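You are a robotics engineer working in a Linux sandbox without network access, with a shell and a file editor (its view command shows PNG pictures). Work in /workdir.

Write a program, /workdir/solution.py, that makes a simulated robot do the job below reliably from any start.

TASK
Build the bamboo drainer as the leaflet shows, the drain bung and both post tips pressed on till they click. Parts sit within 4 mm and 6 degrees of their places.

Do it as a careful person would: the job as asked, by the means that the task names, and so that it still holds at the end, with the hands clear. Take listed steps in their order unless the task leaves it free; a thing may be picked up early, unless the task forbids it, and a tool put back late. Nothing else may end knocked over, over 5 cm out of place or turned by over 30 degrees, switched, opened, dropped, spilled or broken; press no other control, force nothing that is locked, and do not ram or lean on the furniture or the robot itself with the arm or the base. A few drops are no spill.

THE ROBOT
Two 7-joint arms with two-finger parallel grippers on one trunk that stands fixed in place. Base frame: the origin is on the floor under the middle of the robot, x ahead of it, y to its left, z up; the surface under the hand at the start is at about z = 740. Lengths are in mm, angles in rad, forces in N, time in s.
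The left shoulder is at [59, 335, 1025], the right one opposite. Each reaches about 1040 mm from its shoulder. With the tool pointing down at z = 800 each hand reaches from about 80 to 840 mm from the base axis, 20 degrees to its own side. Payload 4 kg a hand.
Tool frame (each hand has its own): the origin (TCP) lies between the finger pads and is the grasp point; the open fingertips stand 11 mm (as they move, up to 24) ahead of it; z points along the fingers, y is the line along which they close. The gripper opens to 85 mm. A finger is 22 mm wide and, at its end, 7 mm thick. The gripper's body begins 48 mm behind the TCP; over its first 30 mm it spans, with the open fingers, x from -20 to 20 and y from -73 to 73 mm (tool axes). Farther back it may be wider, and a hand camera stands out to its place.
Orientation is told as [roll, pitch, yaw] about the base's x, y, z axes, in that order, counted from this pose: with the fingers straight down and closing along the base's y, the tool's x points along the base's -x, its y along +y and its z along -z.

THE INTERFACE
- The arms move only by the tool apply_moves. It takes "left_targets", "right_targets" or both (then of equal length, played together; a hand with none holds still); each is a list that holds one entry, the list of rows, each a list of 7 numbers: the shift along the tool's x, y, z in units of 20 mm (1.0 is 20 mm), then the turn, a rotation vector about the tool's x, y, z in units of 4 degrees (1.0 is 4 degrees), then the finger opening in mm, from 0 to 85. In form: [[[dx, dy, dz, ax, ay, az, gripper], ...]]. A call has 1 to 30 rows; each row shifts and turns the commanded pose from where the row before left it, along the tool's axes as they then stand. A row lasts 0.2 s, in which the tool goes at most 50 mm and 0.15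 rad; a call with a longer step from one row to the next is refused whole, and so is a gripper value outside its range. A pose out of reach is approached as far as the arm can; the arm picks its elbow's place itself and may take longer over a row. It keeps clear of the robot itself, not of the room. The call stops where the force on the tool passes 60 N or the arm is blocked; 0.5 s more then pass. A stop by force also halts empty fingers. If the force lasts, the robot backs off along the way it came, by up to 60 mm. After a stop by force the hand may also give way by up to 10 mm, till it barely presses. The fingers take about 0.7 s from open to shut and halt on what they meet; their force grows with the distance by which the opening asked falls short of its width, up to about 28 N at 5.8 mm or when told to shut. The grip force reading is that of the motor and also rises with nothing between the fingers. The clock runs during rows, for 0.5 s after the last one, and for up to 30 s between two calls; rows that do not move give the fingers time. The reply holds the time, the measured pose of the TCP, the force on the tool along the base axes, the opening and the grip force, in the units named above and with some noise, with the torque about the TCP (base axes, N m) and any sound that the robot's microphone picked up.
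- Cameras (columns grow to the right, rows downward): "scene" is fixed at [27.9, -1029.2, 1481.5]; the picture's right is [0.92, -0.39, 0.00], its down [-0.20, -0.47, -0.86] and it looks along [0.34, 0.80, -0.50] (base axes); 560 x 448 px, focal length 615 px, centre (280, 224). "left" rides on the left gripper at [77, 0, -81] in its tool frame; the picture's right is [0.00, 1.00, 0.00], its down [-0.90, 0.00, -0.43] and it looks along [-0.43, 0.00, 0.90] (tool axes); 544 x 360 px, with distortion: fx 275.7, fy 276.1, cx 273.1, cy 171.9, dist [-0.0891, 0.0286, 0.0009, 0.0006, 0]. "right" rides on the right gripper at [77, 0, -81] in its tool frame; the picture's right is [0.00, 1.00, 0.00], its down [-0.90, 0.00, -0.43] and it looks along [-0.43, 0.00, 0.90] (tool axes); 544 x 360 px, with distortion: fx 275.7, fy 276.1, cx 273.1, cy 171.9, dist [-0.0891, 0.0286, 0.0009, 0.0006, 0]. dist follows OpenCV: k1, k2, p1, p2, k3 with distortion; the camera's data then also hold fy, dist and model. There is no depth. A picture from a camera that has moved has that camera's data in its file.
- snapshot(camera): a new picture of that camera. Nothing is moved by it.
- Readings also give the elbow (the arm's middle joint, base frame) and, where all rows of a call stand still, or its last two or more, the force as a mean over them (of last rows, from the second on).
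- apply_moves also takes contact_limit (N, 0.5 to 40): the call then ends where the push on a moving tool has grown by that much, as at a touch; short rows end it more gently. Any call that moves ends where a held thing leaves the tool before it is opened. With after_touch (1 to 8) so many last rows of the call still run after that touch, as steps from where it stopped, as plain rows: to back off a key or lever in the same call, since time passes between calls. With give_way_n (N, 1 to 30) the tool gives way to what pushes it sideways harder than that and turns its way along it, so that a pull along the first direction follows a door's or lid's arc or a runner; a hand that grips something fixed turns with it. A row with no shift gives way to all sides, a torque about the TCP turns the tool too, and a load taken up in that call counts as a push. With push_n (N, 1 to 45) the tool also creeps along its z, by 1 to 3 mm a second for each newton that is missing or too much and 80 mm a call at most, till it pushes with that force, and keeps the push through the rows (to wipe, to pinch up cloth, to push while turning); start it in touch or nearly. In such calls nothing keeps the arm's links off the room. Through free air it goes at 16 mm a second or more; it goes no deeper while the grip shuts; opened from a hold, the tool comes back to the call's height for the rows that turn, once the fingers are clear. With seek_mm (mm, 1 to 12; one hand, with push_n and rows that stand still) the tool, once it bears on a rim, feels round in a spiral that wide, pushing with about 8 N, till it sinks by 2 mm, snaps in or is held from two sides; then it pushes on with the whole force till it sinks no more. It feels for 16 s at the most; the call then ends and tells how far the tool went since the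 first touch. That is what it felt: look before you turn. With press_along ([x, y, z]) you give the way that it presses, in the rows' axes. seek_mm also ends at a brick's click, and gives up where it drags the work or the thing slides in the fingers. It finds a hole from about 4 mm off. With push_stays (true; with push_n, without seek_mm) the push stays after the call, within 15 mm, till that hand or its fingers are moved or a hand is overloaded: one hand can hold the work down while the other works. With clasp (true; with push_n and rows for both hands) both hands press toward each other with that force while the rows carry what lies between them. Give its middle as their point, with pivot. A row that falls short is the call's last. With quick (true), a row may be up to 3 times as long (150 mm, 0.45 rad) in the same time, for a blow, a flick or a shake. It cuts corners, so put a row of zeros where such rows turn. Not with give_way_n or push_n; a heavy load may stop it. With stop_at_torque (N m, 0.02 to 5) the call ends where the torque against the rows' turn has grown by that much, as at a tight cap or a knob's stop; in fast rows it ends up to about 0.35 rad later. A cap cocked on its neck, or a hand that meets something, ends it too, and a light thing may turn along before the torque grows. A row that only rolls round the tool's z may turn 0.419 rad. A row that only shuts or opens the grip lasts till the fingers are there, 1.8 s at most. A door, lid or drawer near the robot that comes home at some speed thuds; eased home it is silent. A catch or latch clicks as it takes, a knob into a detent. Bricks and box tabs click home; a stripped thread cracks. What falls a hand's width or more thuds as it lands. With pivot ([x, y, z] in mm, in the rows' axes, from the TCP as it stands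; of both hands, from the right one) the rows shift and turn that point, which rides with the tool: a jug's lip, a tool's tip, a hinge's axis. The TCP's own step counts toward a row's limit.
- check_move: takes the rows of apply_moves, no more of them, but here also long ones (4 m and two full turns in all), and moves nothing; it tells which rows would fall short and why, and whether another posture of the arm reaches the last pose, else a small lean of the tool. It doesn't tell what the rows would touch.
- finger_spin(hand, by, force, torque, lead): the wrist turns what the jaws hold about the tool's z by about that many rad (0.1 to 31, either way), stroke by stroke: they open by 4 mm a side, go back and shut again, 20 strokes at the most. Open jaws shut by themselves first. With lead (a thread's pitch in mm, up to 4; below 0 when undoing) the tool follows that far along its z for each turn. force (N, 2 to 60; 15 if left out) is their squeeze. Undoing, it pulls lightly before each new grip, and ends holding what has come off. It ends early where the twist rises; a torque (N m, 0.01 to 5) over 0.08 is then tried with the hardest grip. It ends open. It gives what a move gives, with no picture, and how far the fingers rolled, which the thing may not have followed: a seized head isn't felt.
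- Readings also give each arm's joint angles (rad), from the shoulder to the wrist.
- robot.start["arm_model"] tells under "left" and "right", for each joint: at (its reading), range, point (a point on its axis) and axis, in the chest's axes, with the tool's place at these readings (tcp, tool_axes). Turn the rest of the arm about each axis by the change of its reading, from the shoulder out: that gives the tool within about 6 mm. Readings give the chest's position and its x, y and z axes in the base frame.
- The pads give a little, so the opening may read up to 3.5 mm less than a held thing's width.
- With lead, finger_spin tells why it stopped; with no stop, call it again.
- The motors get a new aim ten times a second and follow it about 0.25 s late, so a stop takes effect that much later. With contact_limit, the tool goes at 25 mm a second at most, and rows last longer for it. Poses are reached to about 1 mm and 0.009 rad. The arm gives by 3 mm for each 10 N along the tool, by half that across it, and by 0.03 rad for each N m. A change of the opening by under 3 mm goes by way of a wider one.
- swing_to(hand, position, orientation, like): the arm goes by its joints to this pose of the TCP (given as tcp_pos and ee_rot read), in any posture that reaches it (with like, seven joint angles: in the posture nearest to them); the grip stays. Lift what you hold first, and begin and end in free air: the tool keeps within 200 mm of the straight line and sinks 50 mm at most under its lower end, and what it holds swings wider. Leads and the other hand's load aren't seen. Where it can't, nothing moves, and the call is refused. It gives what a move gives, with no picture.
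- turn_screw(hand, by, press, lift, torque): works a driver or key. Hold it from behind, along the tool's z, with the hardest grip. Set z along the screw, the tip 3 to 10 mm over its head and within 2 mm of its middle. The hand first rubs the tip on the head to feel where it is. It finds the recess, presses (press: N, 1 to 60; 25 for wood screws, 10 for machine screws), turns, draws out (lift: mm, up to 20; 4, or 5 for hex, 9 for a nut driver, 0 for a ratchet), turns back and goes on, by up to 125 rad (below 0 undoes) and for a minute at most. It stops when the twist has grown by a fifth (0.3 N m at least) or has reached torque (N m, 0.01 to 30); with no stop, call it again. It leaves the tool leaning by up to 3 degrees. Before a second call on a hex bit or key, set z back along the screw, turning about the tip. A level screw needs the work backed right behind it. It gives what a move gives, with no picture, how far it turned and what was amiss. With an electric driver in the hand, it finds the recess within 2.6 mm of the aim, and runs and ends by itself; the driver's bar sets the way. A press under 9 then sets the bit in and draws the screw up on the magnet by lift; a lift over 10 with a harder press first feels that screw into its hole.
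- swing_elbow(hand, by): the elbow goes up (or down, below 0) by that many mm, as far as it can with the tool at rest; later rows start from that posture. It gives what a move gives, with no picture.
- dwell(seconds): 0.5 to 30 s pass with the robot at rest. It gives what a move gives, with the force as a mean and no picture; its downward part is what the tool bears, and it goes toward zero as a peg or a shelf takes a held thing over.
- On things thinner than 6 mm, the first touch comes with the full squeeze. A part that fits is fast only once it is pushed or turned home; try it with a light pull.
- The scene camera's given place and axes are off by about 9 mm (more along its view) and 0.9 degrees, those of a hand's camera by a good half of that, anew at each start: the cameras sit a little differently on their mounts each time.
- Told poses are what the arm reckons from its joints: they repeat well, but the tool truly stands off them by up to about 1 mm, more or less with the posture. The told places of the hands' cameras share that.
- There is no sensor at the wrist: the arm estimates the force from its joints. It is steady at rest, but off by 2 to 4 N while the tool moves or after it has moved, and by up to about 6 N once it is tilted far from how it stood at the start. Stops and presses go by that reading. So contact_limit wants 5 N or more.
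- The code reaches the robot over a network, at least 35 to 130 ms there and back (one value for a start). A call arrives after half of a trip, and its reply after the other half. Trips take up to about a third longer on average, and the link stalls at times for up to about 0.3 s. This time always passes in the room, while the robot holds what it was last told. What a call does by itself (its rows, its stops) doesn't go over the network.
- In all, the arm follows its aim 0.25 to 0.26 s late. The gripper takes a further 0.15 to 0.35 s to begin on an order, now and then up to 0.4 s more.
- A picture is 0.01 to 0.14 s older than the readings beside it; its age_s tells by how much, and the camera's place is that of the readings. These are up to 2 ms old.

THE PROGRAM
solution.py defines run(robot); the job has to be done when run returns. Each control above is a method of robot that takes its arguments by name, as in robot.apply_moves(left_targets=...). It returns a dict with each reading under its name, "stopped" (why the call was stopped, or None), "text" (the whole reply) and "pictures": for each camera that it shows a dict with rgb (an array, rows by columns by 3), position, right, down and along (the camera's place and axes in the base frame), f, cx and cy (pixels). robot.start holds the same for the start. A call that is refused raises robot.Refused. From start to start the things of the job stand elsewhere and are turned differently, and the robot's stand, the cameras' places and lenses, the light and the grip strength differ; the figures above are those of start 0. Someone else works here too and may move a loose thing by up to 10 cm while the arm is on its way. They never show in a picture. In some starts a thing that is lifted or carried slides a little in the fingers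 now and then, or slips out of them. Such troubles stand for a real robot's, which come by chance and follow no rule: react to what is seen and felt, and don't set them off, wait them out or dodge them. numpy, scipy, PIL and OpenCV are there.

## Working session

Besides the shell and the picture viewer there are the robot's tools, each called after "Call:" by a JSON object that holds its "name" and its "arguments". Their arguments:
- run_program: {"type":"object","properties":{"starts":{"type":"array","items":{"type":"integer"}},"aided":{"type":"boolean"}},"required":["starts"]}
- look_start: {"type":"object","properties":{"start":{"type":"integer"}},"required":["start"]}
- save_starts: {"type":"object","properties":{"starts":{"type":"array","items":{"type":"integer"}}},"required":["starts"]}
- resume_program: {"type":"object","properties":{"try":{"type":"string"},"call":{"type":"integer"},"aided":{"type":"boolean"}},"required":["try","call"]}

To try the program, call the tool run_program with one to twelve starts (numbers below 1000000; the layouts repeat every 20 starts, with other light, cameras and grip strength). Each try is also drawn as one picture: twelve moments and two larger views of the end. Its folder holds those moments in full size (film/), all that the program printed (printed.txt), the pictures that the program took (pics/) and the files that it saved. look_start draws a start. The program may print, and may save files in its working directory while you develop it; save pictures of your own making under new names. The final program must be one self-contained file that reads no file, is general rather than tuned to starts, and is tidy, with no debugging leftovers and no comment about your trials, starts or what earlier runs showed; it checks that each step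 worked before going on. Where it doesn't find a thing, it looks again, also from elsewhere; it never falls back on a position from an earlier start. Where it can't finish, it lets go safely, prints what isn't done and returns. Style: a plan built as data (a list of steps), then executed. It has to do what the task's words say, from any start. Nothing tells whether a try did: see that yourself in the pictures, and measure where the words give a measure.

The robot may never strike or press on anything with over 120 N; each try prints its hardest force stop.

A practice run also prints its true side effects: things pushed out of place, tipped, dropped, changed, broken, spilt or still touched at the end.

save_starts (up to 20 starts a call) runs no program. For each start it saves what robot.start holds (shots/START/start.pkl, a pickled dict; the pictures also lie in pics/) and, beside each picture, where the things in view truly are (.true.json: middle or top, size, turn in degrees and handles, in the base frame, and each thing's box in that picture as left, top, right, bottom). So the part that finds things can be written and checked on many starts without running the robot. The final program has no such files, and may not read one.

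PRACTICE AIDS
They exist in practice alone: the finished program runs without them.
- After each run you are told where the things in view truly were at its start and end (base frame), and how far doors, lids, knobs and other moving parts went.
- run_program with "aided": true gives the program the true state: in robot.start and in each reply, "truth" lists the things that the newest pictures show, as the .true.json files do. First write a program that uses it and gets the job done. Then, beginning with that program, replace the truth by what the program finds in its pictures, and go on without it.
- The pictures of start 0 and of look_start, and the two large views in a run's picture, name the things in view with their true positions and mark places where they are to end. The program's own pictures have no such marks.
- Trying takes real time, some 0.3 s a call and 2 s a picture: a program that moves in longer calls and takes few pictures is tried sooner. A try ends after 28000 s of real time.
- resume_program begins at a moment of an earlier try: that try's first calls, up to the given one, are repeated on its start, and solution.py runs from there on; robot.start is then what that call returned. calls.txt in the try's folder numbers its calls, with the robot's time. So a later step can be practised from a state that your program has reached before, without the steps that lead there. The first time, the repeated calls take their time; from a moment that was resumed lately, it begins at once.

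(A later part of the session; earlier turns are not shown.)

View /workdir/tmp/scene_0.png

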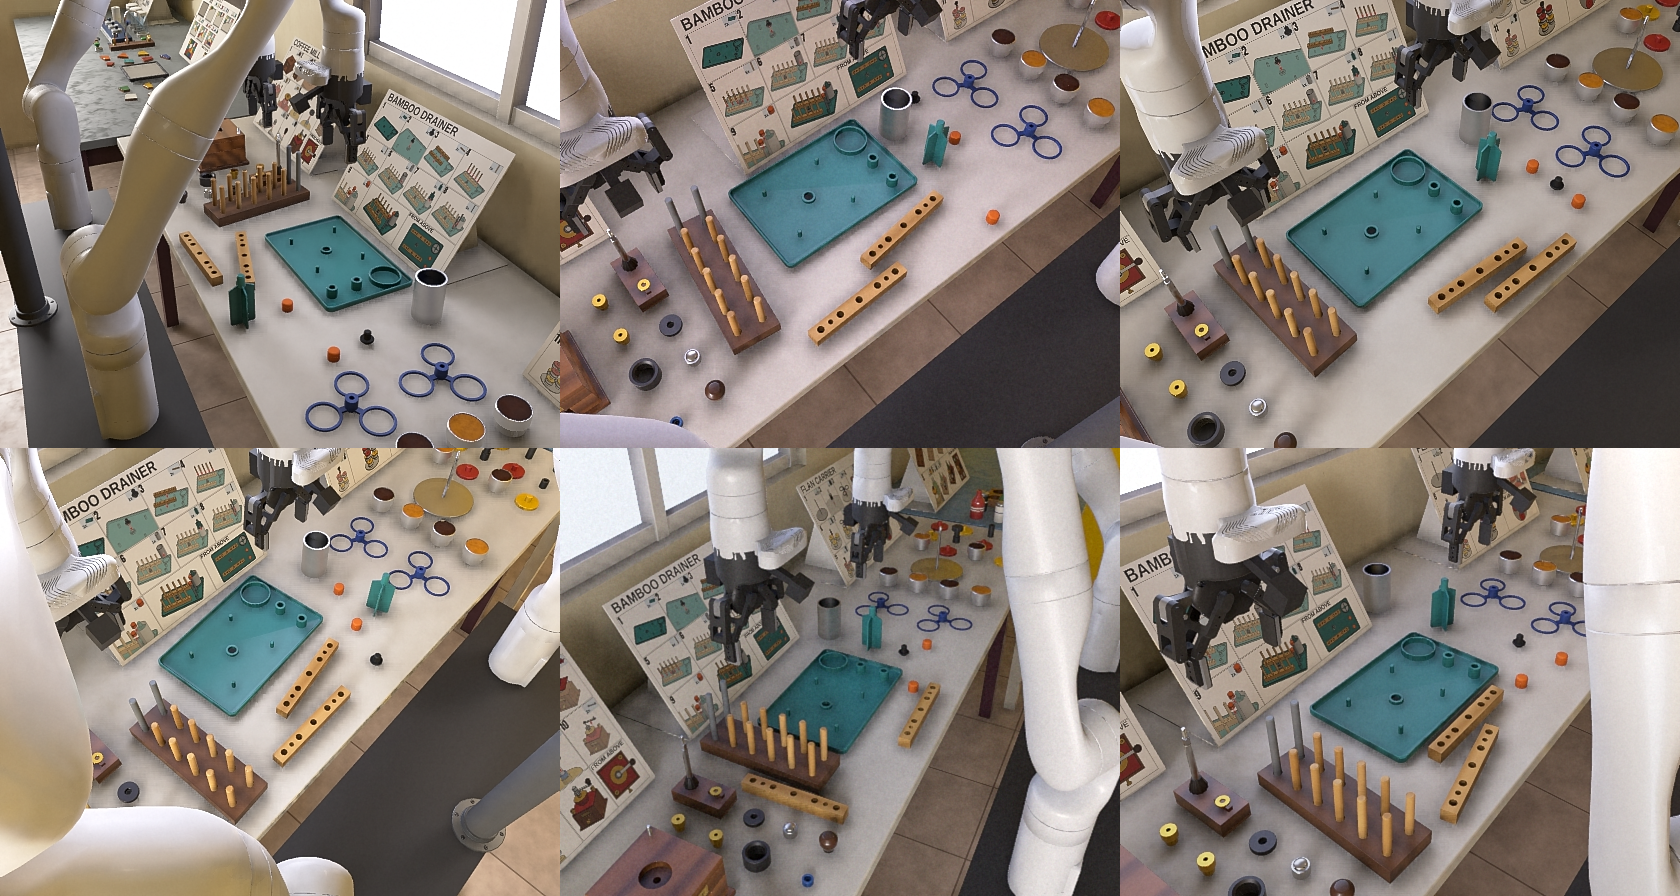

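View /workdir/tmp/scene_6.png

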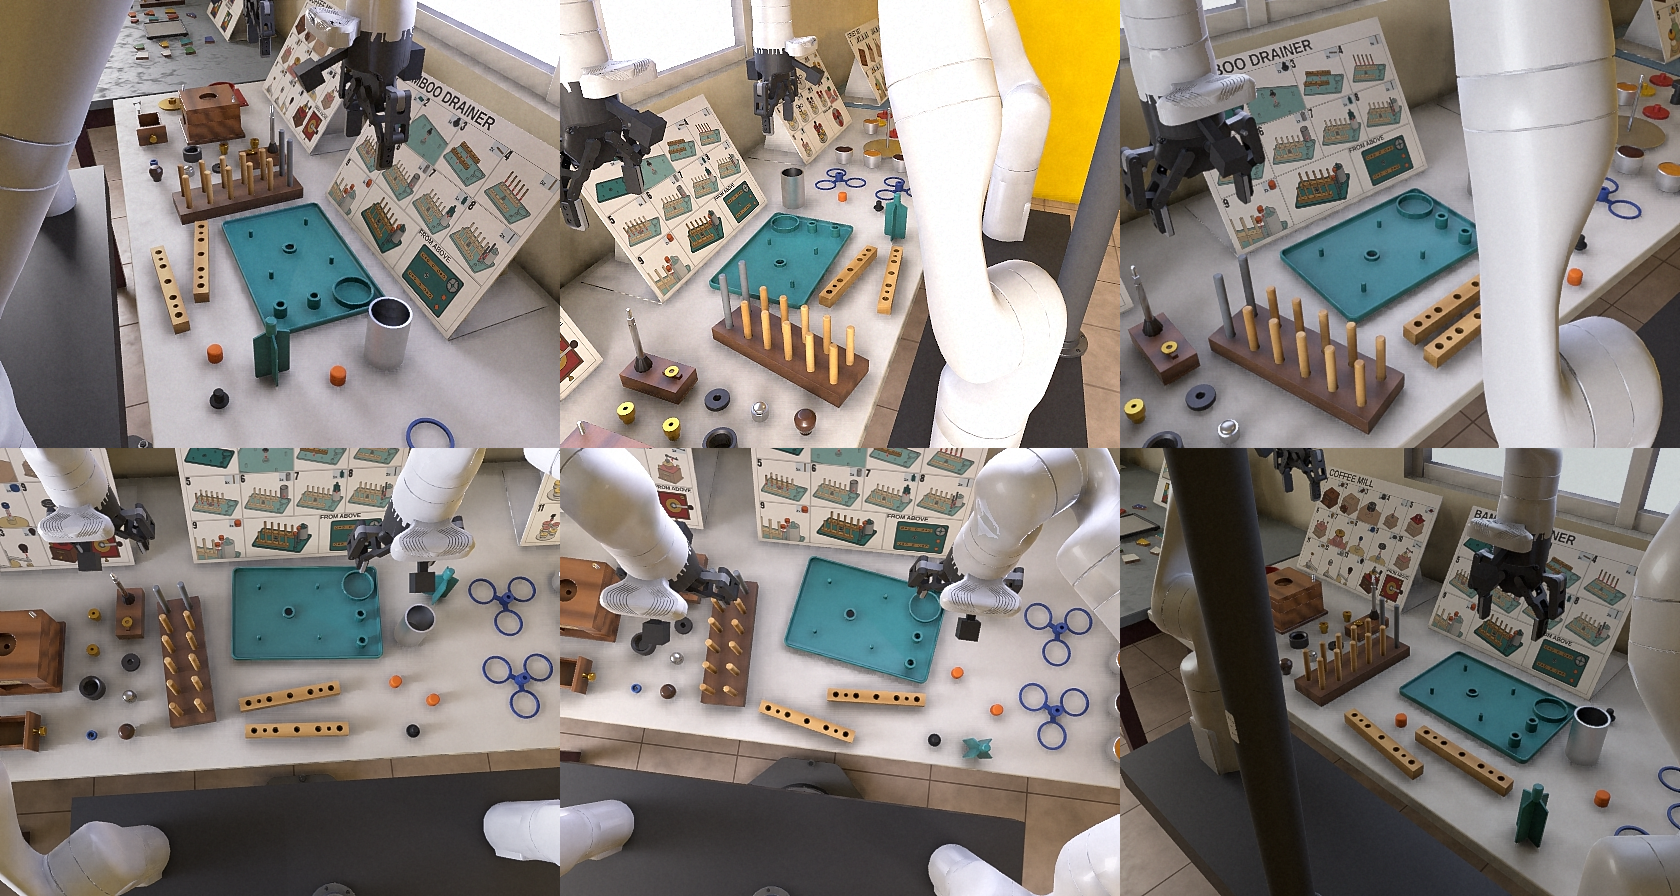

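View /workdir/tmp/scene_12.png

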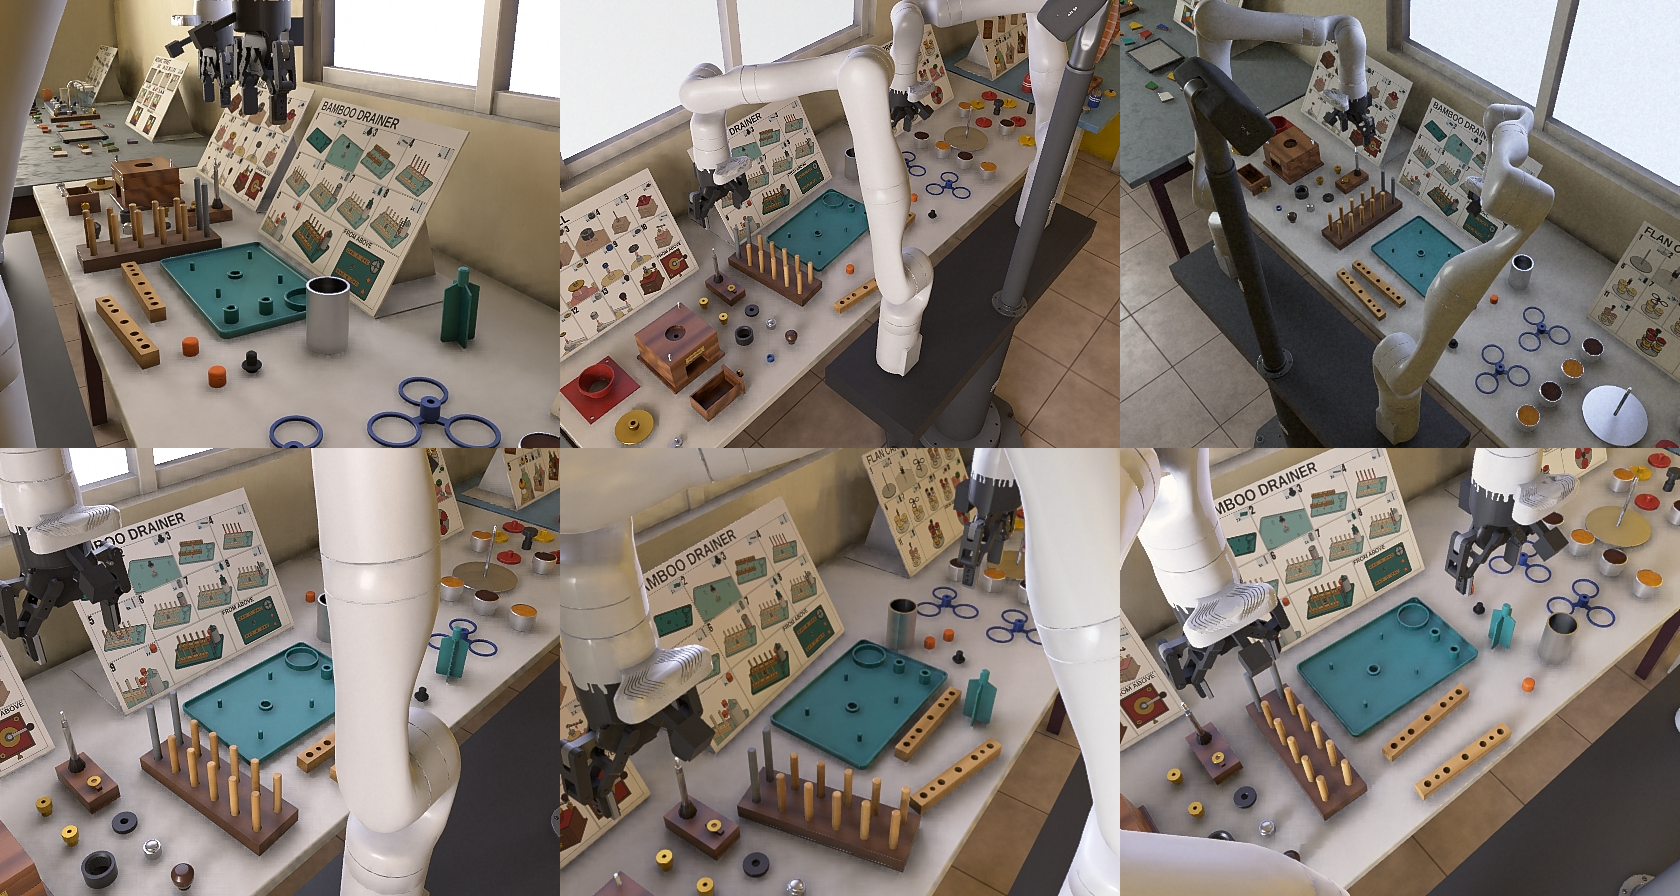

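```bash
cd /workdir; cat > lib0.py <<'EOF'
import numpy as np, json, pickle
from scipy.spatial.transform import Rotation as Rot
R0 = np.diag([-1., 1., -1.])
def rpy(r=0., p=0., y=0.):
    return Rot.from_euler('xyz', [r, p, y]).as_matrix() @ R0
class Bot:
    def __init__(s, robot):
        s.r = robot; s.last = robot.start
        s.grip = {h: min(85., robot.start[h+'_opening']) for h in ('left','right')}
    def pose(s, h):
        return np.array(s.last[h+'_tcp_pos'], float), rpy(*s.last[h+'_ee_rot'])
    def rows(s, h, p, R, g, step=45., astep=0.14):
        p0, Ra = s.pose(h)
        w = Rot.from_matrix(Ra.T @ R).as_rotvec()
        n = int(max(1, np.ceil(np.linalg.norm(p-p0)/step), np.ceil(np.linalg.norm(w)/astep)))
        out = []
        for i in range(n):
            Ri = Ra @ Rot.from_rotvec(w*i/n).as_matrix()
            out.append([*map(float, Ri.T @ (p-p0)/n/20), *map(float, np.degrees(w/n)/4), float(g)])
        return out
    def go(s, h, p, R=None, g=None, step=45., hold=0, **kw):
        if g is not None: s.grip[h] = g
        if R is None: R = s.pose(h)[1]
        rows = s.rows(h, np.array(p, float), R, s.grip[h], step) + [[0]*6+[s.grip[h]]]*hold
        while rows:
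            s.last = s.r.apply_moves(**{h+'_targets': [rows[:30]]}, **kw); rows = rows[30:]
            if s.last['stopped']: break
        q, Q = s.pose(h)
        print(h, 'go', np.round(p,1), 'err', np.round(q-p,1), np.round(Rot.from_matrix(Q@R.T).as_rotvec(),4), 'F', s.last[h+'_contact_force'], 'op', s.last[h+'_opening'], s.last['stopped'], 't', s.last['t'], list(s.last.get('pictures',{})))
        return s.last
    def snap(s, c):
        s.last = s.r.snapshot(camera=c)
        return s.last['pictures'][c]
EOF
cat lib0.py > solution.py; cat >> solution.py <<'EOF'
def run(robot):
    b = Bot(robot)
    print(json.dumps(robot.start.get('truth')))
    print([a for a in dir(robot) if not a.startswith('_')])
    b.go('left', [450, 450, 1050], rpy())
    print(b.last['text']); print(b.last.keys())
    R = rpy(0, np.radians(-30), 0)
    def cam_to(c, R):
        return np.array(c) - R @ np.array([77, 0, -81.])
    b.go('right', cam_to([500, -37, 1040], R), R); b.snap('right')
    print(b.last['text']); print(json.dumps(b.last.get('truth')))
    n = np.array([-np.cos(np.radians(30)), 0, np.sin(np.radians(30))]); u = np.array([n[2], 0, -n[0]])
    for s in (230, 150, 75):
        for y in (110, 10, -90, -190):
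            c = np.array([687, y, 740]) + u*s + n*175
            b.go('right', cam_to(c, R), R); b.snap('right')
    b.go('right', [450, -200, 1050], rpy()); b.snap('right')
    print(json.dumps(b.last.get('truth')))
EOF
```

```text
(no output)
```

Call:
{"name": "run_program", "arguments": {"starts": [0], "aided": true}}

```text
start 0: the program crashed; ended at 4 s after 3 calls; force stops 0; side effects: none; picture: runs/003_start0/film.png
truly, at the start (base frame, mm): drainer base middle [550.0, -83.0, 753.0], turned -88.0 degrees; bamboo rail middle [288.0, 35.0, 751.0], turned -86.0 degrees; bamboo rail middle [372.0, -12.0, 751.0], turned -105.0 degrees; bamboo peg middle [383.0, 218.0, 790.0], turned -82.0 degrees; bamboo peg middle [425.0, 224.0, 790.0], turned -82.0 degrees; bamboo peg middle [466.0, 230.0, 790.0], turned -82.0 degrees; bamboo peg middle [508.0, 235.0, 790.0], turned -82.0 degrees; bamboo peg middle [550.0, 241.0, 790.0], turned -82.0 degrees; bamboo peg middle [389.0, 175.0, 790.0], turned -82.0 degrees; bamboo peg middle [431.0, 180.0, 790.0], turned -82.0 degrees; bamboo peg middle [472.0, 186.0, 790.0], turned -82.0 degrees; bamboo peg middle [514.0, 192.0, 790.0], turned -82.0 degrees; bamboo peg middle [556.0, 198.0, 790.0], turned -82.0 degrees; glass post middle [591.0, 247.0, 807.0], turned -82.0 degrees; glass post middle [597.0, 203.0, 807.0], turned -82.0 degrees; cutlery cup middle [625.0, -313.0, 784.0], turned 163.0 degrees
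truly, at the end (base frame, mm): drainer base middle [550.0, -83.0, 753.0], turned -88.0 degrees; bamboo rail middle [288.0, 35.0, 751.0], turned -86.0 degrees; bamboo rail middle [372.0, -12.0, 751.0], turned -105.0 degrees; bamboo peg middle [383.0, 218.0, 790.0], turned -82.0 degrees; bamboo peg middle [425.0, 224.0, 790.0], turned -82.0 degrees; bamboo peg middle [466.0, 230.0, 790.0], turned -82.0 degrees; bamboo peg middle [508.0, 235.0, 790.0], turned -82.0 degrees; bamboo peg middle [550.0, 241.0, 790.0], turned -82.0 degrees; bamboo peg middle [389.0, 175.0, 790.0], turned -82.0 degrees; bamboo peg middle [431.0, 180.0, 790.0], turned -82.0 degrees; bamboo peg middle [472.0, 186.0, 790.0], turned -82.0 degrees; bamboo peg middle [514.0, 192.0, 790.0], turned -82.0 degrees; bamboo peg middle [556.0, 198.0, 790.0], turned -82.0 degrees; glass post middle [591.0, 247.0, 807.0], turned -82.0 degrees; glass post middle [597.0, 203.0, 807.0], turned -82.0 degrees; cutlery cup middle [625.0, -313.0, 784.0], turned 163.0 degrees
oo peg", "centre": [425.0, 224.0, 790.0], "size": [12.0, 12.0, 90.0], "yaw": -82.0, "tilt": 0, "foot_top_z": [745.0, 835.0]}, {"name": "bamboo peg", "centre": [466.0, 230.0, 790.0], "size": [12.0, 12.0, 90.0], "yaw": -82.0, "tilt": 0, "foot_top_z": [745.0, 835.0]}, {"name": "bamboo peg", "centre": [508.0, 235.0, 790.0], "size": [12.0, 12.0, 90.0], "yaw": -82.0, "tilt": 0, "foot_top_z": [745.0, 835.0]}, {"name": "bamboo peg", "centre": [550.0, 241.0, 790.0], "size": [12.0, 12.0, 90.0], "yaw": -82.0, "tilt": 0, "foot_top_z": [745.0, 835.0]}, {"name": "bamboo peg", "centre": [389.0, 175.0, 790.0], "size": [12.0, 12.0, 90.0], "yaw": -82.0, "tilt": 0, "foot_top_z": [745.0, 835.0]}, {"name": "bamboo peg", "centre": [431.0, 180.0, 790.0], "size": [12.0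, 12.0, 90.0], "yaw": -82.0, "tilt": 0, "foot_top_z": [745.0, 835.0]}, {"name": "bamboo peg", "centre": [472.0, 186.0, 790.0], "size": [12.0, 12.0, 90.0], "yaw": -82.0, "tilt": 0, "foot_top_z": [745.0, 835.0]}, {"name": "bamboo peg", "centre": [514.0, 192.0, 790.0], "size": [12.0, 12.0, 90.0], "yaw": -82.0, "tilt": 0, "foot_top_z": [745.0, 835.0]}, {"name": "bamboo peg", "centre": [556.0, 198.0, 790.0], "size": [12.0, 12.0, 90.0], "yaw": -82.0, "tilt": 0, "foot_top_z": [745.0, 835.0]}, {"name": "glass post", "centre": [591.0, 247.0, 807.0], "size": [12.0, 12.0, 125.0], "yaw": -82.0, "tilt": 0, "foot_top_z": [745.0, 870.0]}, {"name": "glass post", "centre": [597.0, 203.0, 807.0], "size": [12.0, 12.0, 125.0], "yaw": -82.0, "tilt": 0, "foot_top_z": [745.0, 870.0]}, {"name": "cutlery cup", "centre": [625.0, -313.0, 784.0], "size": [59.0, 59.0, 88.0], "yaw": 163.0, "tilt": 0, "foot_top_z": [740.0, 828.0]}]
Traceback (most recent call last):
  File "solution.py", line 49, in run
    b.go('right', cam_to(c, R), R); b.snap('right')
    ~~~~^^^^^^^^^^^^^^^^^^^^^^^^^^
  File "solution.py", line 24, in go
    rows = s.rows(h, np.array(p, float), R, s.grip[h], step) + [[0]*6+[s.grip[h]]]*hold
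           ~~~~~~^^^^^^^^^^^^^^^^^^^^^^^^^^^^^^^^^^^^^^^^^^^
  File "solution.py", line 13, in rows
    p0, Ra = s.pose(h)
             ~~~~~~^^^
  File "solution.py", line 11, in pose
    return np.array(s.last[h+'_tcp_pos'], float), rpy(*s.last[h+'_ee_rot'])
                    ~~~~~~^^^^^^^^^^^^^^
KeyError: 'right_tcp_pos'
```

```bash
cd /workdir; cut -c1-400 runs/003_start0/printed.txt; ls -R runs/003_start0; cat runs/003_start0/calls.txt | cut -c1-300
```

```text
[{"name": "drainer base", "centre": [550.0, -83.0, 753.0], "size": [300.0, 200.0, 27.0], "yaw": -88.0, "tilt": 0, "foot_top_z": [740.0, 767.0]}, {"name": "bamboo rail", "centre": [288.0, 35.0, 751.0], "size": [194.0, 24.0, 22.0], "yaw": -86.0, "tilt": 0, "foot_top_z": [740.0, 762.0]}, {"name": "bamboo rail", "centre": [372.0, -12.0, 751.0], "size": [194.0, 24.0, 22.0], "yaw": -105.0, "tilt": 0, "f
['Refused', 'start']
left go [ 450  450 1050] err [ 0.9 -0.4  0. ] [0.002 0.    0.   ] F [0.8, -0.1, -0.4] op 85.2 None t 2.5 []
t: 2.5
left_tcp_pos: [450.9, 449.6, 1050.0]
left_ee_rot: [0.002, 0.0, 0.0]
left_contact_force: [0.8, -0.1, -0.4]
left_ft_torque: [0.01, -0.16, -0.02]
left_opening: 85.2
left_finger_force: 0.1
left_joint angles: [-1.051, 0.464, -1.15, 1.532, 0.428, 1.422, 3.019]
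left_elbow: [142.9, 493.9, 1403.9]
right_tcp_pos: [530.5, -118.8, 1022.1]
right_ee_rot: [0.002, 0.0, 0.004]
right_contact_force: [-0.7, -1.6, -1.8]
right_ft_torque: [0.31, -0.1, 0.06]
right_opening: 85.2
right_finger_force: 0.0
right_joint angles: [0.056, 0.602, -0.675, 1.232, 0.363, 1.426, 2.452]
right_elbow: [295.0, -323.9, 1374.1]
left joints allow a turn about the tool's z of: [0.698, -6.283]
chest position: [-0.0, 0.0, 1024.9]
chest axes: [[1.0, 0.0, 0.0], [0.0, 1.0, 0.0], [0.0, 0.0, 1.0]]
dict_keys(['stopped', 'text', 't', 'left_tcp_pos', 'left_ee_rot', 'left_contact_force', 'left_ft_torque', 'left_opening', 'left_finger_force', 'left_joint angles', 'left_elbow', 'right_tcp_pos', 'right_ee_rot', 'right_contact_force', 'right_ft_torque', 'right_opening', 'right_finger_force', 'right_joint angles', 'right_elbow', "left joints allow a turn about the tool's z of", 'chest position', 'ch
right go [ 607.2  -37.  1008.4] err [-0.3  0.  -0.2] [ 0.0017  0.0036 -0.001 ] F [-1.5, -0.7, -2.3] op 85.2 None t 4.2 []
taken
[{"name": "drainer base", "centre": [550.0, -83.0, 753.0], "size": [300.0, 200.0, 27.0], "yaw": -88.0, "tilt": 0, "foot_top_z": [740.0, 767.0]}, {"name": "bamboo rail", "centre": [288.0, 35.0, 751.0], "size": [194.0, 24.0, 22.0], "yaw": -86.0, "tilt": 0, "foot_top_z": [740.0, 762.0]}, {"name": "bamboo rail", "centre": [372.0, -12.0, 751.0], "size": [194.0, 24.0, 22.0], "yaw": -105.0, "tilt": 0, "f
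Traceback (most recent call last):
  File "solution.py", line 49, in run
    b.go('right', cam_to(c, R), R); b.snap('right')
    ~~~~^^^^^^^^^^^^^^^^^^^^^^^^^^
  File "solution.py", line 24, in go
    rows = s.rows(h, np.array(p, float), R, s.grip[h], step) + [[0]*6+[s.grip[h]]]*hold
           ~~~~~~^^^^^^^^^^^^^^^^^^^^^^^^^^^^^^^^^^^^^^^^^^^
  File "solution.py", line 13, in rows
    p0, Ra = s.pose(h)
             ~~~~~~^^^
  File "solution.py", line 11, in pose
    return np.array(s.last[h+'_tcp_pos'], float), rpy(*s.last[h+'_ee_rot'])
                    ~~~~~~^^^^^^^^^^^^^^
KeyError: 'right_tcp_pos'
runs/003_start0:
calls.txt
film
film.png
pics
printed.txt
solution.py

runs/003_start0/film:
00_0s.png
01_0s.png
02_0s.png
03_0s.png
04_0s.png
05_0s.png
06_4s.png
07_4s.png
08_4s.png
09_4s.png
10_4s.png
11_4s.png

runs/003_start0/pics:
000_left.json
000_left.png
000_right.json
000_right.png
000_scene.json
000_scene.png
003_right.json
003_right.png
1 2.5 s apply_moves
2 4.2 s apply_moves
3 4.3 s snapshot
```

```bash
cd /workdir; python3 - <<'EOF'
for f in ('lib0.py','solution.py'):
    s=open(f).read()
    s=s.replace("""        s.last = s.r.snapshot(camera=c)
        return s.last['pictures'][c]""","""        return s.r.snapshot(camera=c)['pictures'][c]""")
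    s=s.replace("print(json.dumps(b.last.get('truth')))","pass").replace("print(json.dumps(robot.start.get('truth')))","pass").replace("print(b.last['text']);","")
    open(f,'w').write(s)
EOF
```

```text
(no output)
```

Call:
{"name": "run_program", "arguments": {"starts": [0]}}

```text
start 0: the program crashed; ended at 0 s after 0 calls; force stops 0; side effects: none; picture: runs/004_start0/film.png
truly, at the start (base frame, mm): drainer base middle [550.0, -83.0, 753.0], turned -88.0 degrees; bamboo rail middle [288.0, 35.0, 751.0], turned -86.0 degrees; bamboo rail middle [372.0, -12.0, 751.0], turned -105.0 degrees; bamboo peg middle [383.0, 218.0, 790.0], turned -82.0 degrees; bamboo peg middle [425.0, 224.0, 790.0], turned -82.0 degrees; bamboo peg middle [466.0, 230.0, 790.0], turned -82.0 degrees; bamboo peg middle [508.0, 235.0, 790.0], turned -82.0 degrees; bamboo peg middle [550.0, 241.0, 790.0], turned -82.0 degrees; bamboo peg middle [389.0, 175.0, 790.0], turned -82.0 degrees; bamboo peg middle [431.0, 180.0, 790.0], turned -82.0 degrees; bamboo peg middle [472.0, 186.0, 790.0], turned -82.0 degrees; bamboo peg middle [514.0, 192.0, 790.0], turned -82.0 degrees; bamboo peg middle [556.0, 198.0, 790.0], turned -82.0 degrees; glass post middle [591.0, 247.0, 807.0], turned -82.0 degrees; glass post middle [597.0, 203.0, 807.0], turned -82.0 degrees; cutlery cup middle [625.0, -313.0, 784.0], turned 163.0 degrees
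truly, at the end (base frame, mm): drainer base middle [550.0, -83.0, 753.0], turned -88.0 degrees; bamboo rail middle [288.0, 35.0, 751.0], turned -86.0 degrees; bamboo rail middle [372.0, -12.0, 751.0], turned -105.0 degrees; bamboo peg middle [383.0, 218.0, 790.0], turned -82.0 degrees; bamboo peg middle [425.0, 224.0, 790.0], turned -82.0 degrees; bamboo peg middle [466.0, 230.0, 790.0], turned -82.0 degrees; bamboo peg middle [508.0, 235.0, 790.0], turned -82.0 degrees; bamboo peg middle [550.0, 241.0, 790.0], turned -82.0 degrees; bamboo peg middle [389.0, 175.0, 790.0], turned -82.0 degrees; bamboo peg middle [431.0, 180.0, 790.0], turned -82.0 degrees; bamboo peg middle [472.0, 186.0, 790.0], turned -82.0 degrees; bamboo peg middle [514.0, 192.0, 790.0], turned -82.0 degrees; bamboo peg middle [556.0, 198.0, 790.0], turned -82.0 degrees; glass post middle [591.0, 247.0, 807.0], turned -82.0 degrees; glass post middle [597.0, 203.0, 807.0], turned -82.0 degrees; cutlery cup middle [625.0, -313.0, 784.0], turned 163.0 degrees
Traceback (most recent call last):
  File "solution.py", line 38
    print(b.last.keys())
IndentationError: unexpected indent
```

View /workdir/runs/003_start0/pics/003_right.png

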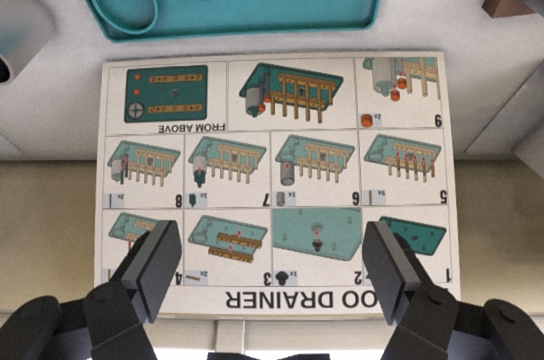

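```bash
cd /workdir; sed -i '/print(b.last.keys())/d' solution.py; sed -i 's/^     pass/    pass/' solution.py; python3 -m py_compile solution.py && tail -16 solution.py
```

```text
    b = Bot(robot)
    pass
    print([a for a in dir(robot) if not a.startswith('_')])
    b.go('left', [450, 450, 1050], rpy())
    R = rpy(0, np.radians(-30), 0)
    def cam_to(c, R):
        return np.array(c) - R @ np.array([77, 0, -81.])
    b.go('right', cam_to([500, -37, 1040], R), R); b.snap('right')
    pass
    n = np.array([-np.cos(np.radians(30)), 0, np.sin(np.radians(30))]); u = np.array([n[2], 0, -n[0]])
    for s in (230, 150, 75):
        for y in (110, 10, -90, -190):
            c = np.array([687, y, 740]) + u*s + n*175
            b.go('right', cam_to(c, R), R); b.snap('right')
    b.go('right', [450, -200, 1050], rpy()); b.snap('right')
    pass
```

Call:
{"name": "run_program", "arguments": {"starts": [0], "aided": true}}

```text
start 0: the program ran to its end; ended at 30 s after 29 calls; force stops 0; side effects: none; picture: runs/005_start0/film.png
truly, at the start (base frame, mm): drainer base middle [550.0, -83.0, 753.0], turned -88.0 degrees; bamboo rail middle [288.0, 35.0, 751.0], turned -86.0 degrees; bamboo rail middle [372.0, -12.0, 751.0], turned -105.0 degrees; bamboo peg middle [383.0, 218.0, 790.0], turned -82.0 degrees; bamboo peg middle [425.0, 224.0, 790.0], turned -82.0 degrees; bamboo peg middle [466.0, 230.0, 790.0], turned -82.0 degrees; bamboo peg middle [508.0, 235.0, 790.0], turned -82.0 degrees; bamboo peg middle [550.0, 241.0, 790.0], turned -82.0 degrees; bamboo peg middle [389.0, 175.0, 790.0], turned -82.0 degrees; bamboo peg middle [431.0, 180.0, 790.0], turned -82.0 degrees; bamboo peg middle [472.0, 186.0, 790.0], turned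 -82.0 degrees; bamboo peg middle [514.0, 192.0, 790.0], turned -82.0 degrees; bamboo peg middle [556.0, 198.0, 790.0], turned -82.0 degrees; glass post middle [591.0, 247.0, 807.0], turned -82.0 degrees; glass post middle [597.0, 203.0, 807.0], turned -82.0 degrees; cutlery cup middle [625.0, -313.0, 784.0], turned 163.0 degrees
truly, at the end (base frame, mm): drainer base middle [550.0, -83.0, 753.0], turned -88.0 degrees; bamboo rail middle [288.0, 35.0, 751.0], turned -86.0 degrees; bamboo rail middle [372.0, -12.0, 751.0], turned -105.0 degrees; bamboo peg middle [383.0, 218.0, 790.0], turned -82.0 degrees; bamboo peg middle [425.0, 224.0, 790.0], turned -82.0 degrees; bamboo peg middle [466.0, 230.0, 790.0], turned -82.0 degrees; bamboo peg middle [508.0, 235.0, 790.0], turned -82.0 degrees; bamboo peg middle [550.0, 241.0, 790.0], turned -82.0 degrees; bamboo peg middle [389.0, 175.0, 790.0], turned -82.0 degrees; bamboo peg middle [431.0, 180.0, 790.0], turned -82.0 degrees; bamboo peg middle [472.0, 186.0, 790.0], turned -82.0 degrees; bamboo peg middle [514.0, 192.0, 790.0], turned -82.0 degrees; bamboo peg middle [556.0, 198.0, 790.0], turned -82.0 degrees; glass post middle [591.0, 247.0, 807.0], turned -82.0 degrees; glass post middle [597.0, 203.0, 807.0], turned -82.0 degrees; cutlery cup middle [625.0, -313.0, 784.0], turned 163.0 degrees
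['Refused', 'start']
left go [ 450  450 1050] err [ 0.1 -0.7  0.4] [-0.001 -0.002 -0.004] F [0.8, -0.6, -0.8] op 85.2 None t 1.8 []
right go [ 607.2  -37.  1008.4] err [ 0.3 -0.7  0.2] [-0.0035  0.0056 -0.006 ] F [0.3, -2.1, -1.6] op 85.2 None t 3.2 []
right go [757.6 110.  995. ] err [-1.6  0.8  1.3] [ 0.0061 -0.0074  0.0065] F [-0.6, -1.2, -0.6] op 85.2 None t 6.6 []
right go [757.6  10.  995. ] err [ 0.1  1.7 -0.4] [-0.0017  0.0036 -0.003 ] F [-0.6, -0.3, -1.0] op 85.2 None t 9.0 []
right go [757.6 -90.  995. ] err [ 0.3 -0.5  0.7] [-0.0017 -0.0004 -0.001 ] F [-0.8, -2.0, -1.6] op 85.2 None t 10.5 []
right go [ 757.6 -190.   995. ] err [ 0.4  0.3 -0.3] [ 0.0017 -0.0004  0.001 ] F [-0.6, -0.7, -2.4] op 85.2 None t 12.7 []
right go [717.6 110.  925.8] err [ 0.2 -1.9 -0.2] [-0.0035  0.0006 -0.002 ] F [-0.6, -1.4, -0.4] op 85.2 None t 14.8 []
right go [717.6  10.  925.8] err [-0.8  0.9  0.6] [ 0.0043 -0.0014  0.0045] F [-1.5, -1.4, -1.2] op 85.2 None t 16.3 []
right go [717.6 -90.  925.8] err [ 0.2  0.5 -0.6] [-0.0017  0.0016 -0.003 ] F [0.2, -0.9, -0.8] op 85.2 None t 18.1 []
right go [ 717.6 -190.   925.8] err [ 0.8 -1.4  0. ] [-0.0017 -0.0004  0.006 ] F [-1.3, -1.7, -3.0] op 85.2 None t 19.6 []
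right go [680.1 110.  860.8] err [1.7 0.8 0.9] [-0.0026  0.0016 -0.0065] F [-1.1, -1.6, -1.2] op 85.2 None t 21.7 []
right go [680.1  10.  860.8] err [ 0.1  0.1 -0.5] [ 0.0061 -0.0054  0.0035] F [-0.5, -2.0, -0.7] op 85.2 None t 23.2 []
right go [680.1 -90.  860.8] err [0.1 1.2 0.2] [-0.      0.0016  0.002 ] F [-0.6, 0.0, -0.7] op 85.2 None t 25.4 []
right go [ 680.1 -190.   860.8] err [-0.4 -0.8 -0.1] [0.0017 0.0016 0.001 ] F [-1.7, -1.7, -0.1] op 85.2 None t 26.9 []
right go [ 450 -200 1050] err [-0.1  1.2 -0.3] [-0.002 -0.005 -0.003] F [1.2, -1.1, -0.4] op 85.2 None t 29.9 []
```

```bash
cd /workdir; cat > util.py <<'EOF'
import numpy as np, json, cv2, glob
from PIL import Image
def load(path):
    d=json.load(open(path.replace('.png','.json')))
    d={k:(np.array(v) if isinstance(v,list) else v) for k,v in d.items()}
    d['rgb']=np.array(Image.open(path).convert('RGB')); return d
def proj(d,P):
    P=np.asarray(P,float)-d['position']
    z=P@d['along']; x=P@d['right']/z; y=P@d['down']/z
    if 'dist' in d:
        k1,k2,p1,p2,k3=d['dist']; r2=x*x+y*y; s=1+k1*r2+k2*r2*r2+k3*r2**3
        x,y=x*s+2*p1*x*y+p2*(r2+2*x*x), y*s+p1*(r2+2*y*y)+2*p2*x*y
    return np.stack([d['f']*x+d['cx'], d.get('fy',d['f'])*y+d['cy']],-1)
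def sheet(paths,out,cols=3,scale=1,crop=None,rot=False):
    ims=[]
    for p in paths:
        im=Image.open(p).convert('RGB') if isinstance(p,str) else Image.fromarray(p)
        if crop: im=im.crop(crop)
        if rot: im=im.rotate(180)
        if scale!=1: im=im.resize((int(im.width*scale),int(im.height*scale)),Image.BICUBIC)
        if isinstance(p,str):
            a=np.array(im); cv2.putText(a,p.split('/')[-1][:-4],(2,12),0,0.45,(255,255,0),1); im=Image.fromarray(a)
        ims.append(im)
    w=max(i.width for i in ims);h=max(i.height for i in ims)
    M=Image.new('RGB',(w*min(cols,len(ims)),h*((len(ims)+cols-1)//cols)))
    for k,im in enumerate(ims): M.paste(im,((k%cols)*w,(k//cols)*h))
    M.save(out)
EOF
python3 - <<'EOF'
from util import *
ps=sorted(glob.glob('runs/005_start0/pics/*_right.png'))[2:-1]
u=np.array([.5,0,.866]); k=4.0
S,Y=np.meshgrid(np.arange(300,0,-1/k),np.arange(180,-250,-1/k),indexing='ij')
P=np.array([687,0,740])+S[...,None]*u+Y[...,None]*np.array([0,1,0])
best=np.full(S.shape,1e9);out=np.zeros(S.shape+(3,),np.uint8)
for p in ps:
    d=load(p);uv=proj(d,P).astype(np.float32)
    im=cv2.remap(d['rgb'],uv[...,0],uv[...,1],cv2.INTER_CUBIC)
    c=np.hypot(uv[...,0]-272,uv[...,1]-140); m=c<best; best[m]=c[m]; out[m]=im[m]
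Image.fromarray(out).save('tmp/leaflet.png')
EOF
```

```text
(no output)
```

View /workdir/tmp/leaflet.png

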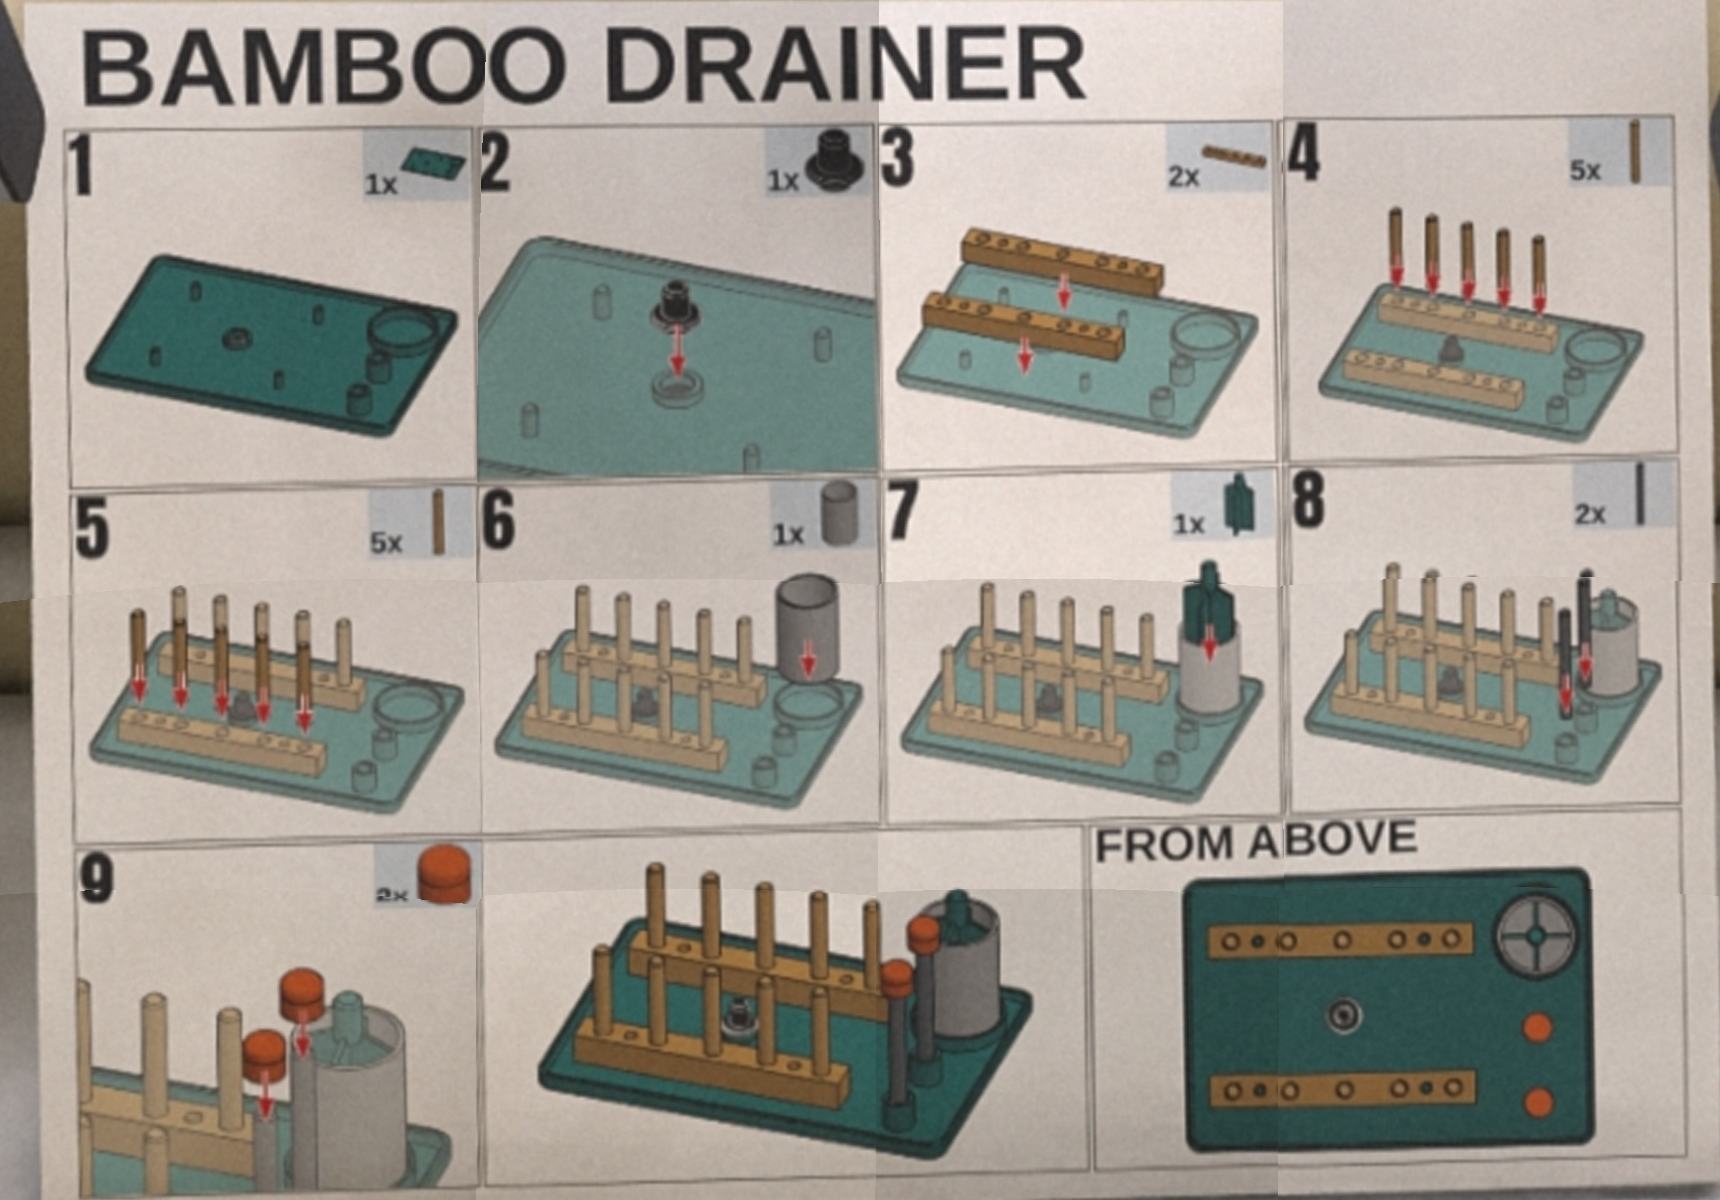

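```bash
cd /workdir
python3 - <<'EOF'
from util import *
d=load(sorted(glob.glob('runs/005_start0/pics/*_right.png'))[-1])
k=1.5
X,Y=np.meshgrid(np.arange(750,250,-1/k),np.arange(150,-550,-1/k),indexing='ij')
uv=proj(d,np.stack([X,Y,X*0+750],-1)).astype(np.float32)
im=cv2.remap(d['rgb'],uv[...,0],uv[...,1],cv2.INTER_CUBIC)
for x in range(300,750,50): cv2.putText(im,f'-{x}',(0,int((750-x)*k)+4),0,0.4,(255,255,0),1)
for y in range(-500,150,50): cv2.putText(im,f'|{y}',(int((150-y)*k)-1,12),0,0.4,(255,255,0),1)
Image.fromarray(im).save('tmp/a.png')
EOF
```

```text
(no output)
```

View /workdir/tmp/a.png

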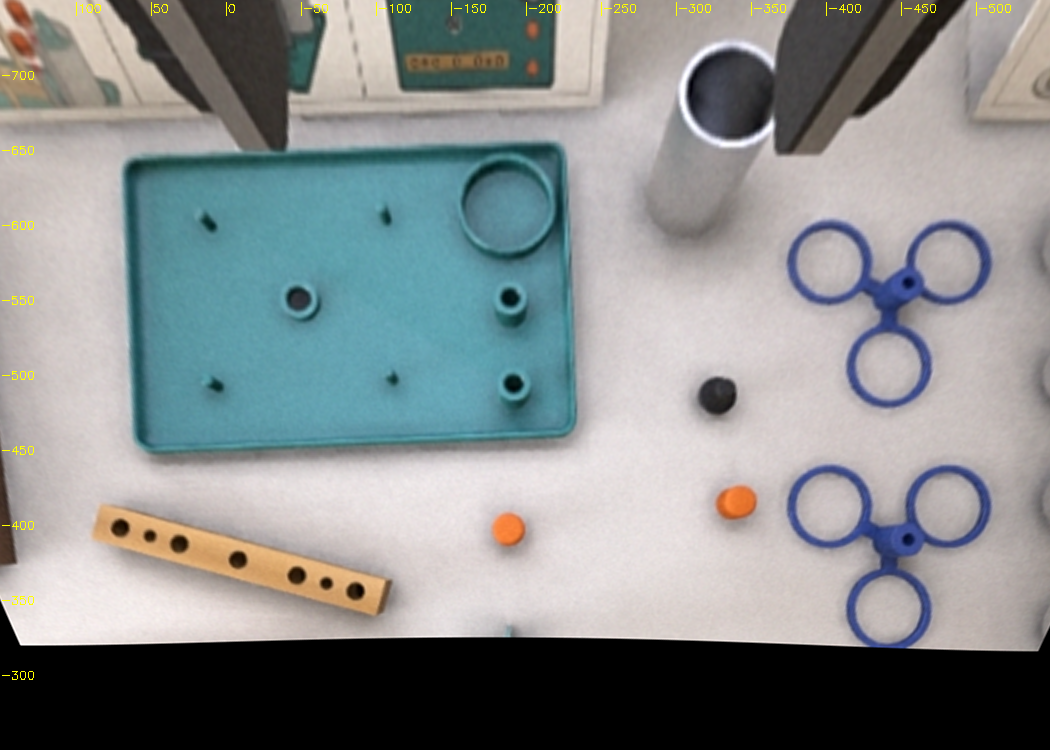

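```bash
cd /workdir; cat lib0.py > solution.py; cat >> solution.py <<'EOF'
import io, contextlib
def view(b, h, target, dist, yaw, pitch=0., roll=0.):
    R = Rot.from_euler('z', yaw, degrees=True).as_matrix() @ rpy(np.radians(roll), np.radians(pitch), 0)
    d = np.array([-0.2, 0, 0.98])
    p = np.array(target) - R @ (np.array([77, 0, -81.]) + d*dist)
    b.go(h, p, R, hold=1); b.snap(h)
    print('   ', b.last[h+'_joint angles'])
def run(robot):
  with open('log.txt','w') as f, contextlib.redirect_stdout(f):
    b = Bot(robot)
    b.go('left', [450, 450, 1050], rpy())
    for a in [([480,-80,750],330,0), ([480,-80,750],300,0,20), ([480,-80,750],280,-30), ([480,-80,750],280,0,0,25), ([480,-80,750],280,0,0,-25),([480,-80,750],280,60), ([480,-80,750],280,120), ([480,-80,750],280,180),
              ([540,-170,750],200,180),([540,-20,750],200,180),([540,-170,750],200,90),([520,-170,750],170,0),([520,-30,750],170,0),([372,-12,760],150,0),([288,35,760],170,0),
              ([397,-188,750],260,0),([300,-190,750],260,0,10),([486,-327,750],150,0),([414,-338,750],150,0),([450,-330,750],260,0),([610,-313,750],260,0)]:
        view(b,'right',*a)
    b.go('right', [450,-250,900], rpy())
    for i in range(4): b.go('right', [450,-250,900], rpy())
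    for i in range(3):
        b.last = robot.apply_moves(right_targets=[[[0]*6+[85]]]); print('zero', b.last['right_tcp_pos'], b.last['right_ee_rot'])
    for i in range(6):
        b.last = robot.apply_moves(right_targets=[[[0.015,0,0,0,0,0,85]]]); print('x-0.3', b.last['right_tcp_pos'], b.last['right_ee_rot'])
    for i in range(6):
        b.last = robot.apply_moves(right_targets=[[[0,0,0.25,0,0,0,85]]]); print('z-5', b.last['right_tcp_pos'], b.last['right_ee_rot'])
    b.last = robot.dwell(seconds=1.0); print(b.last['text'])
    for g in (50, 25, 0):
        b.go('right', [450,-250,900], rpy(), g=g, hold=5); b.snap('right')
    b.go('right', [450,-400,1050], rpy())
    for a in [([480,-30,750],330,0), ([480,-30,750],300,0,20), ([480,-30,750],280,-30), ([480,-30,750],280,0,0,25), ([480,-30,750],280,0,0,-25),([480,-30,750],280,60), ([480,-30,750],280,120), ([480,-30,750],280,180),
               ([480,210,750],280,180),([480,210,750],280,90),([480,210,750],280,0),([400,200,750],260,0),([550,220,750],260,0)]:
        view(b,'left',*a)
EOF
python3 -m py_compile solution.py
```

```text
(no output)
```

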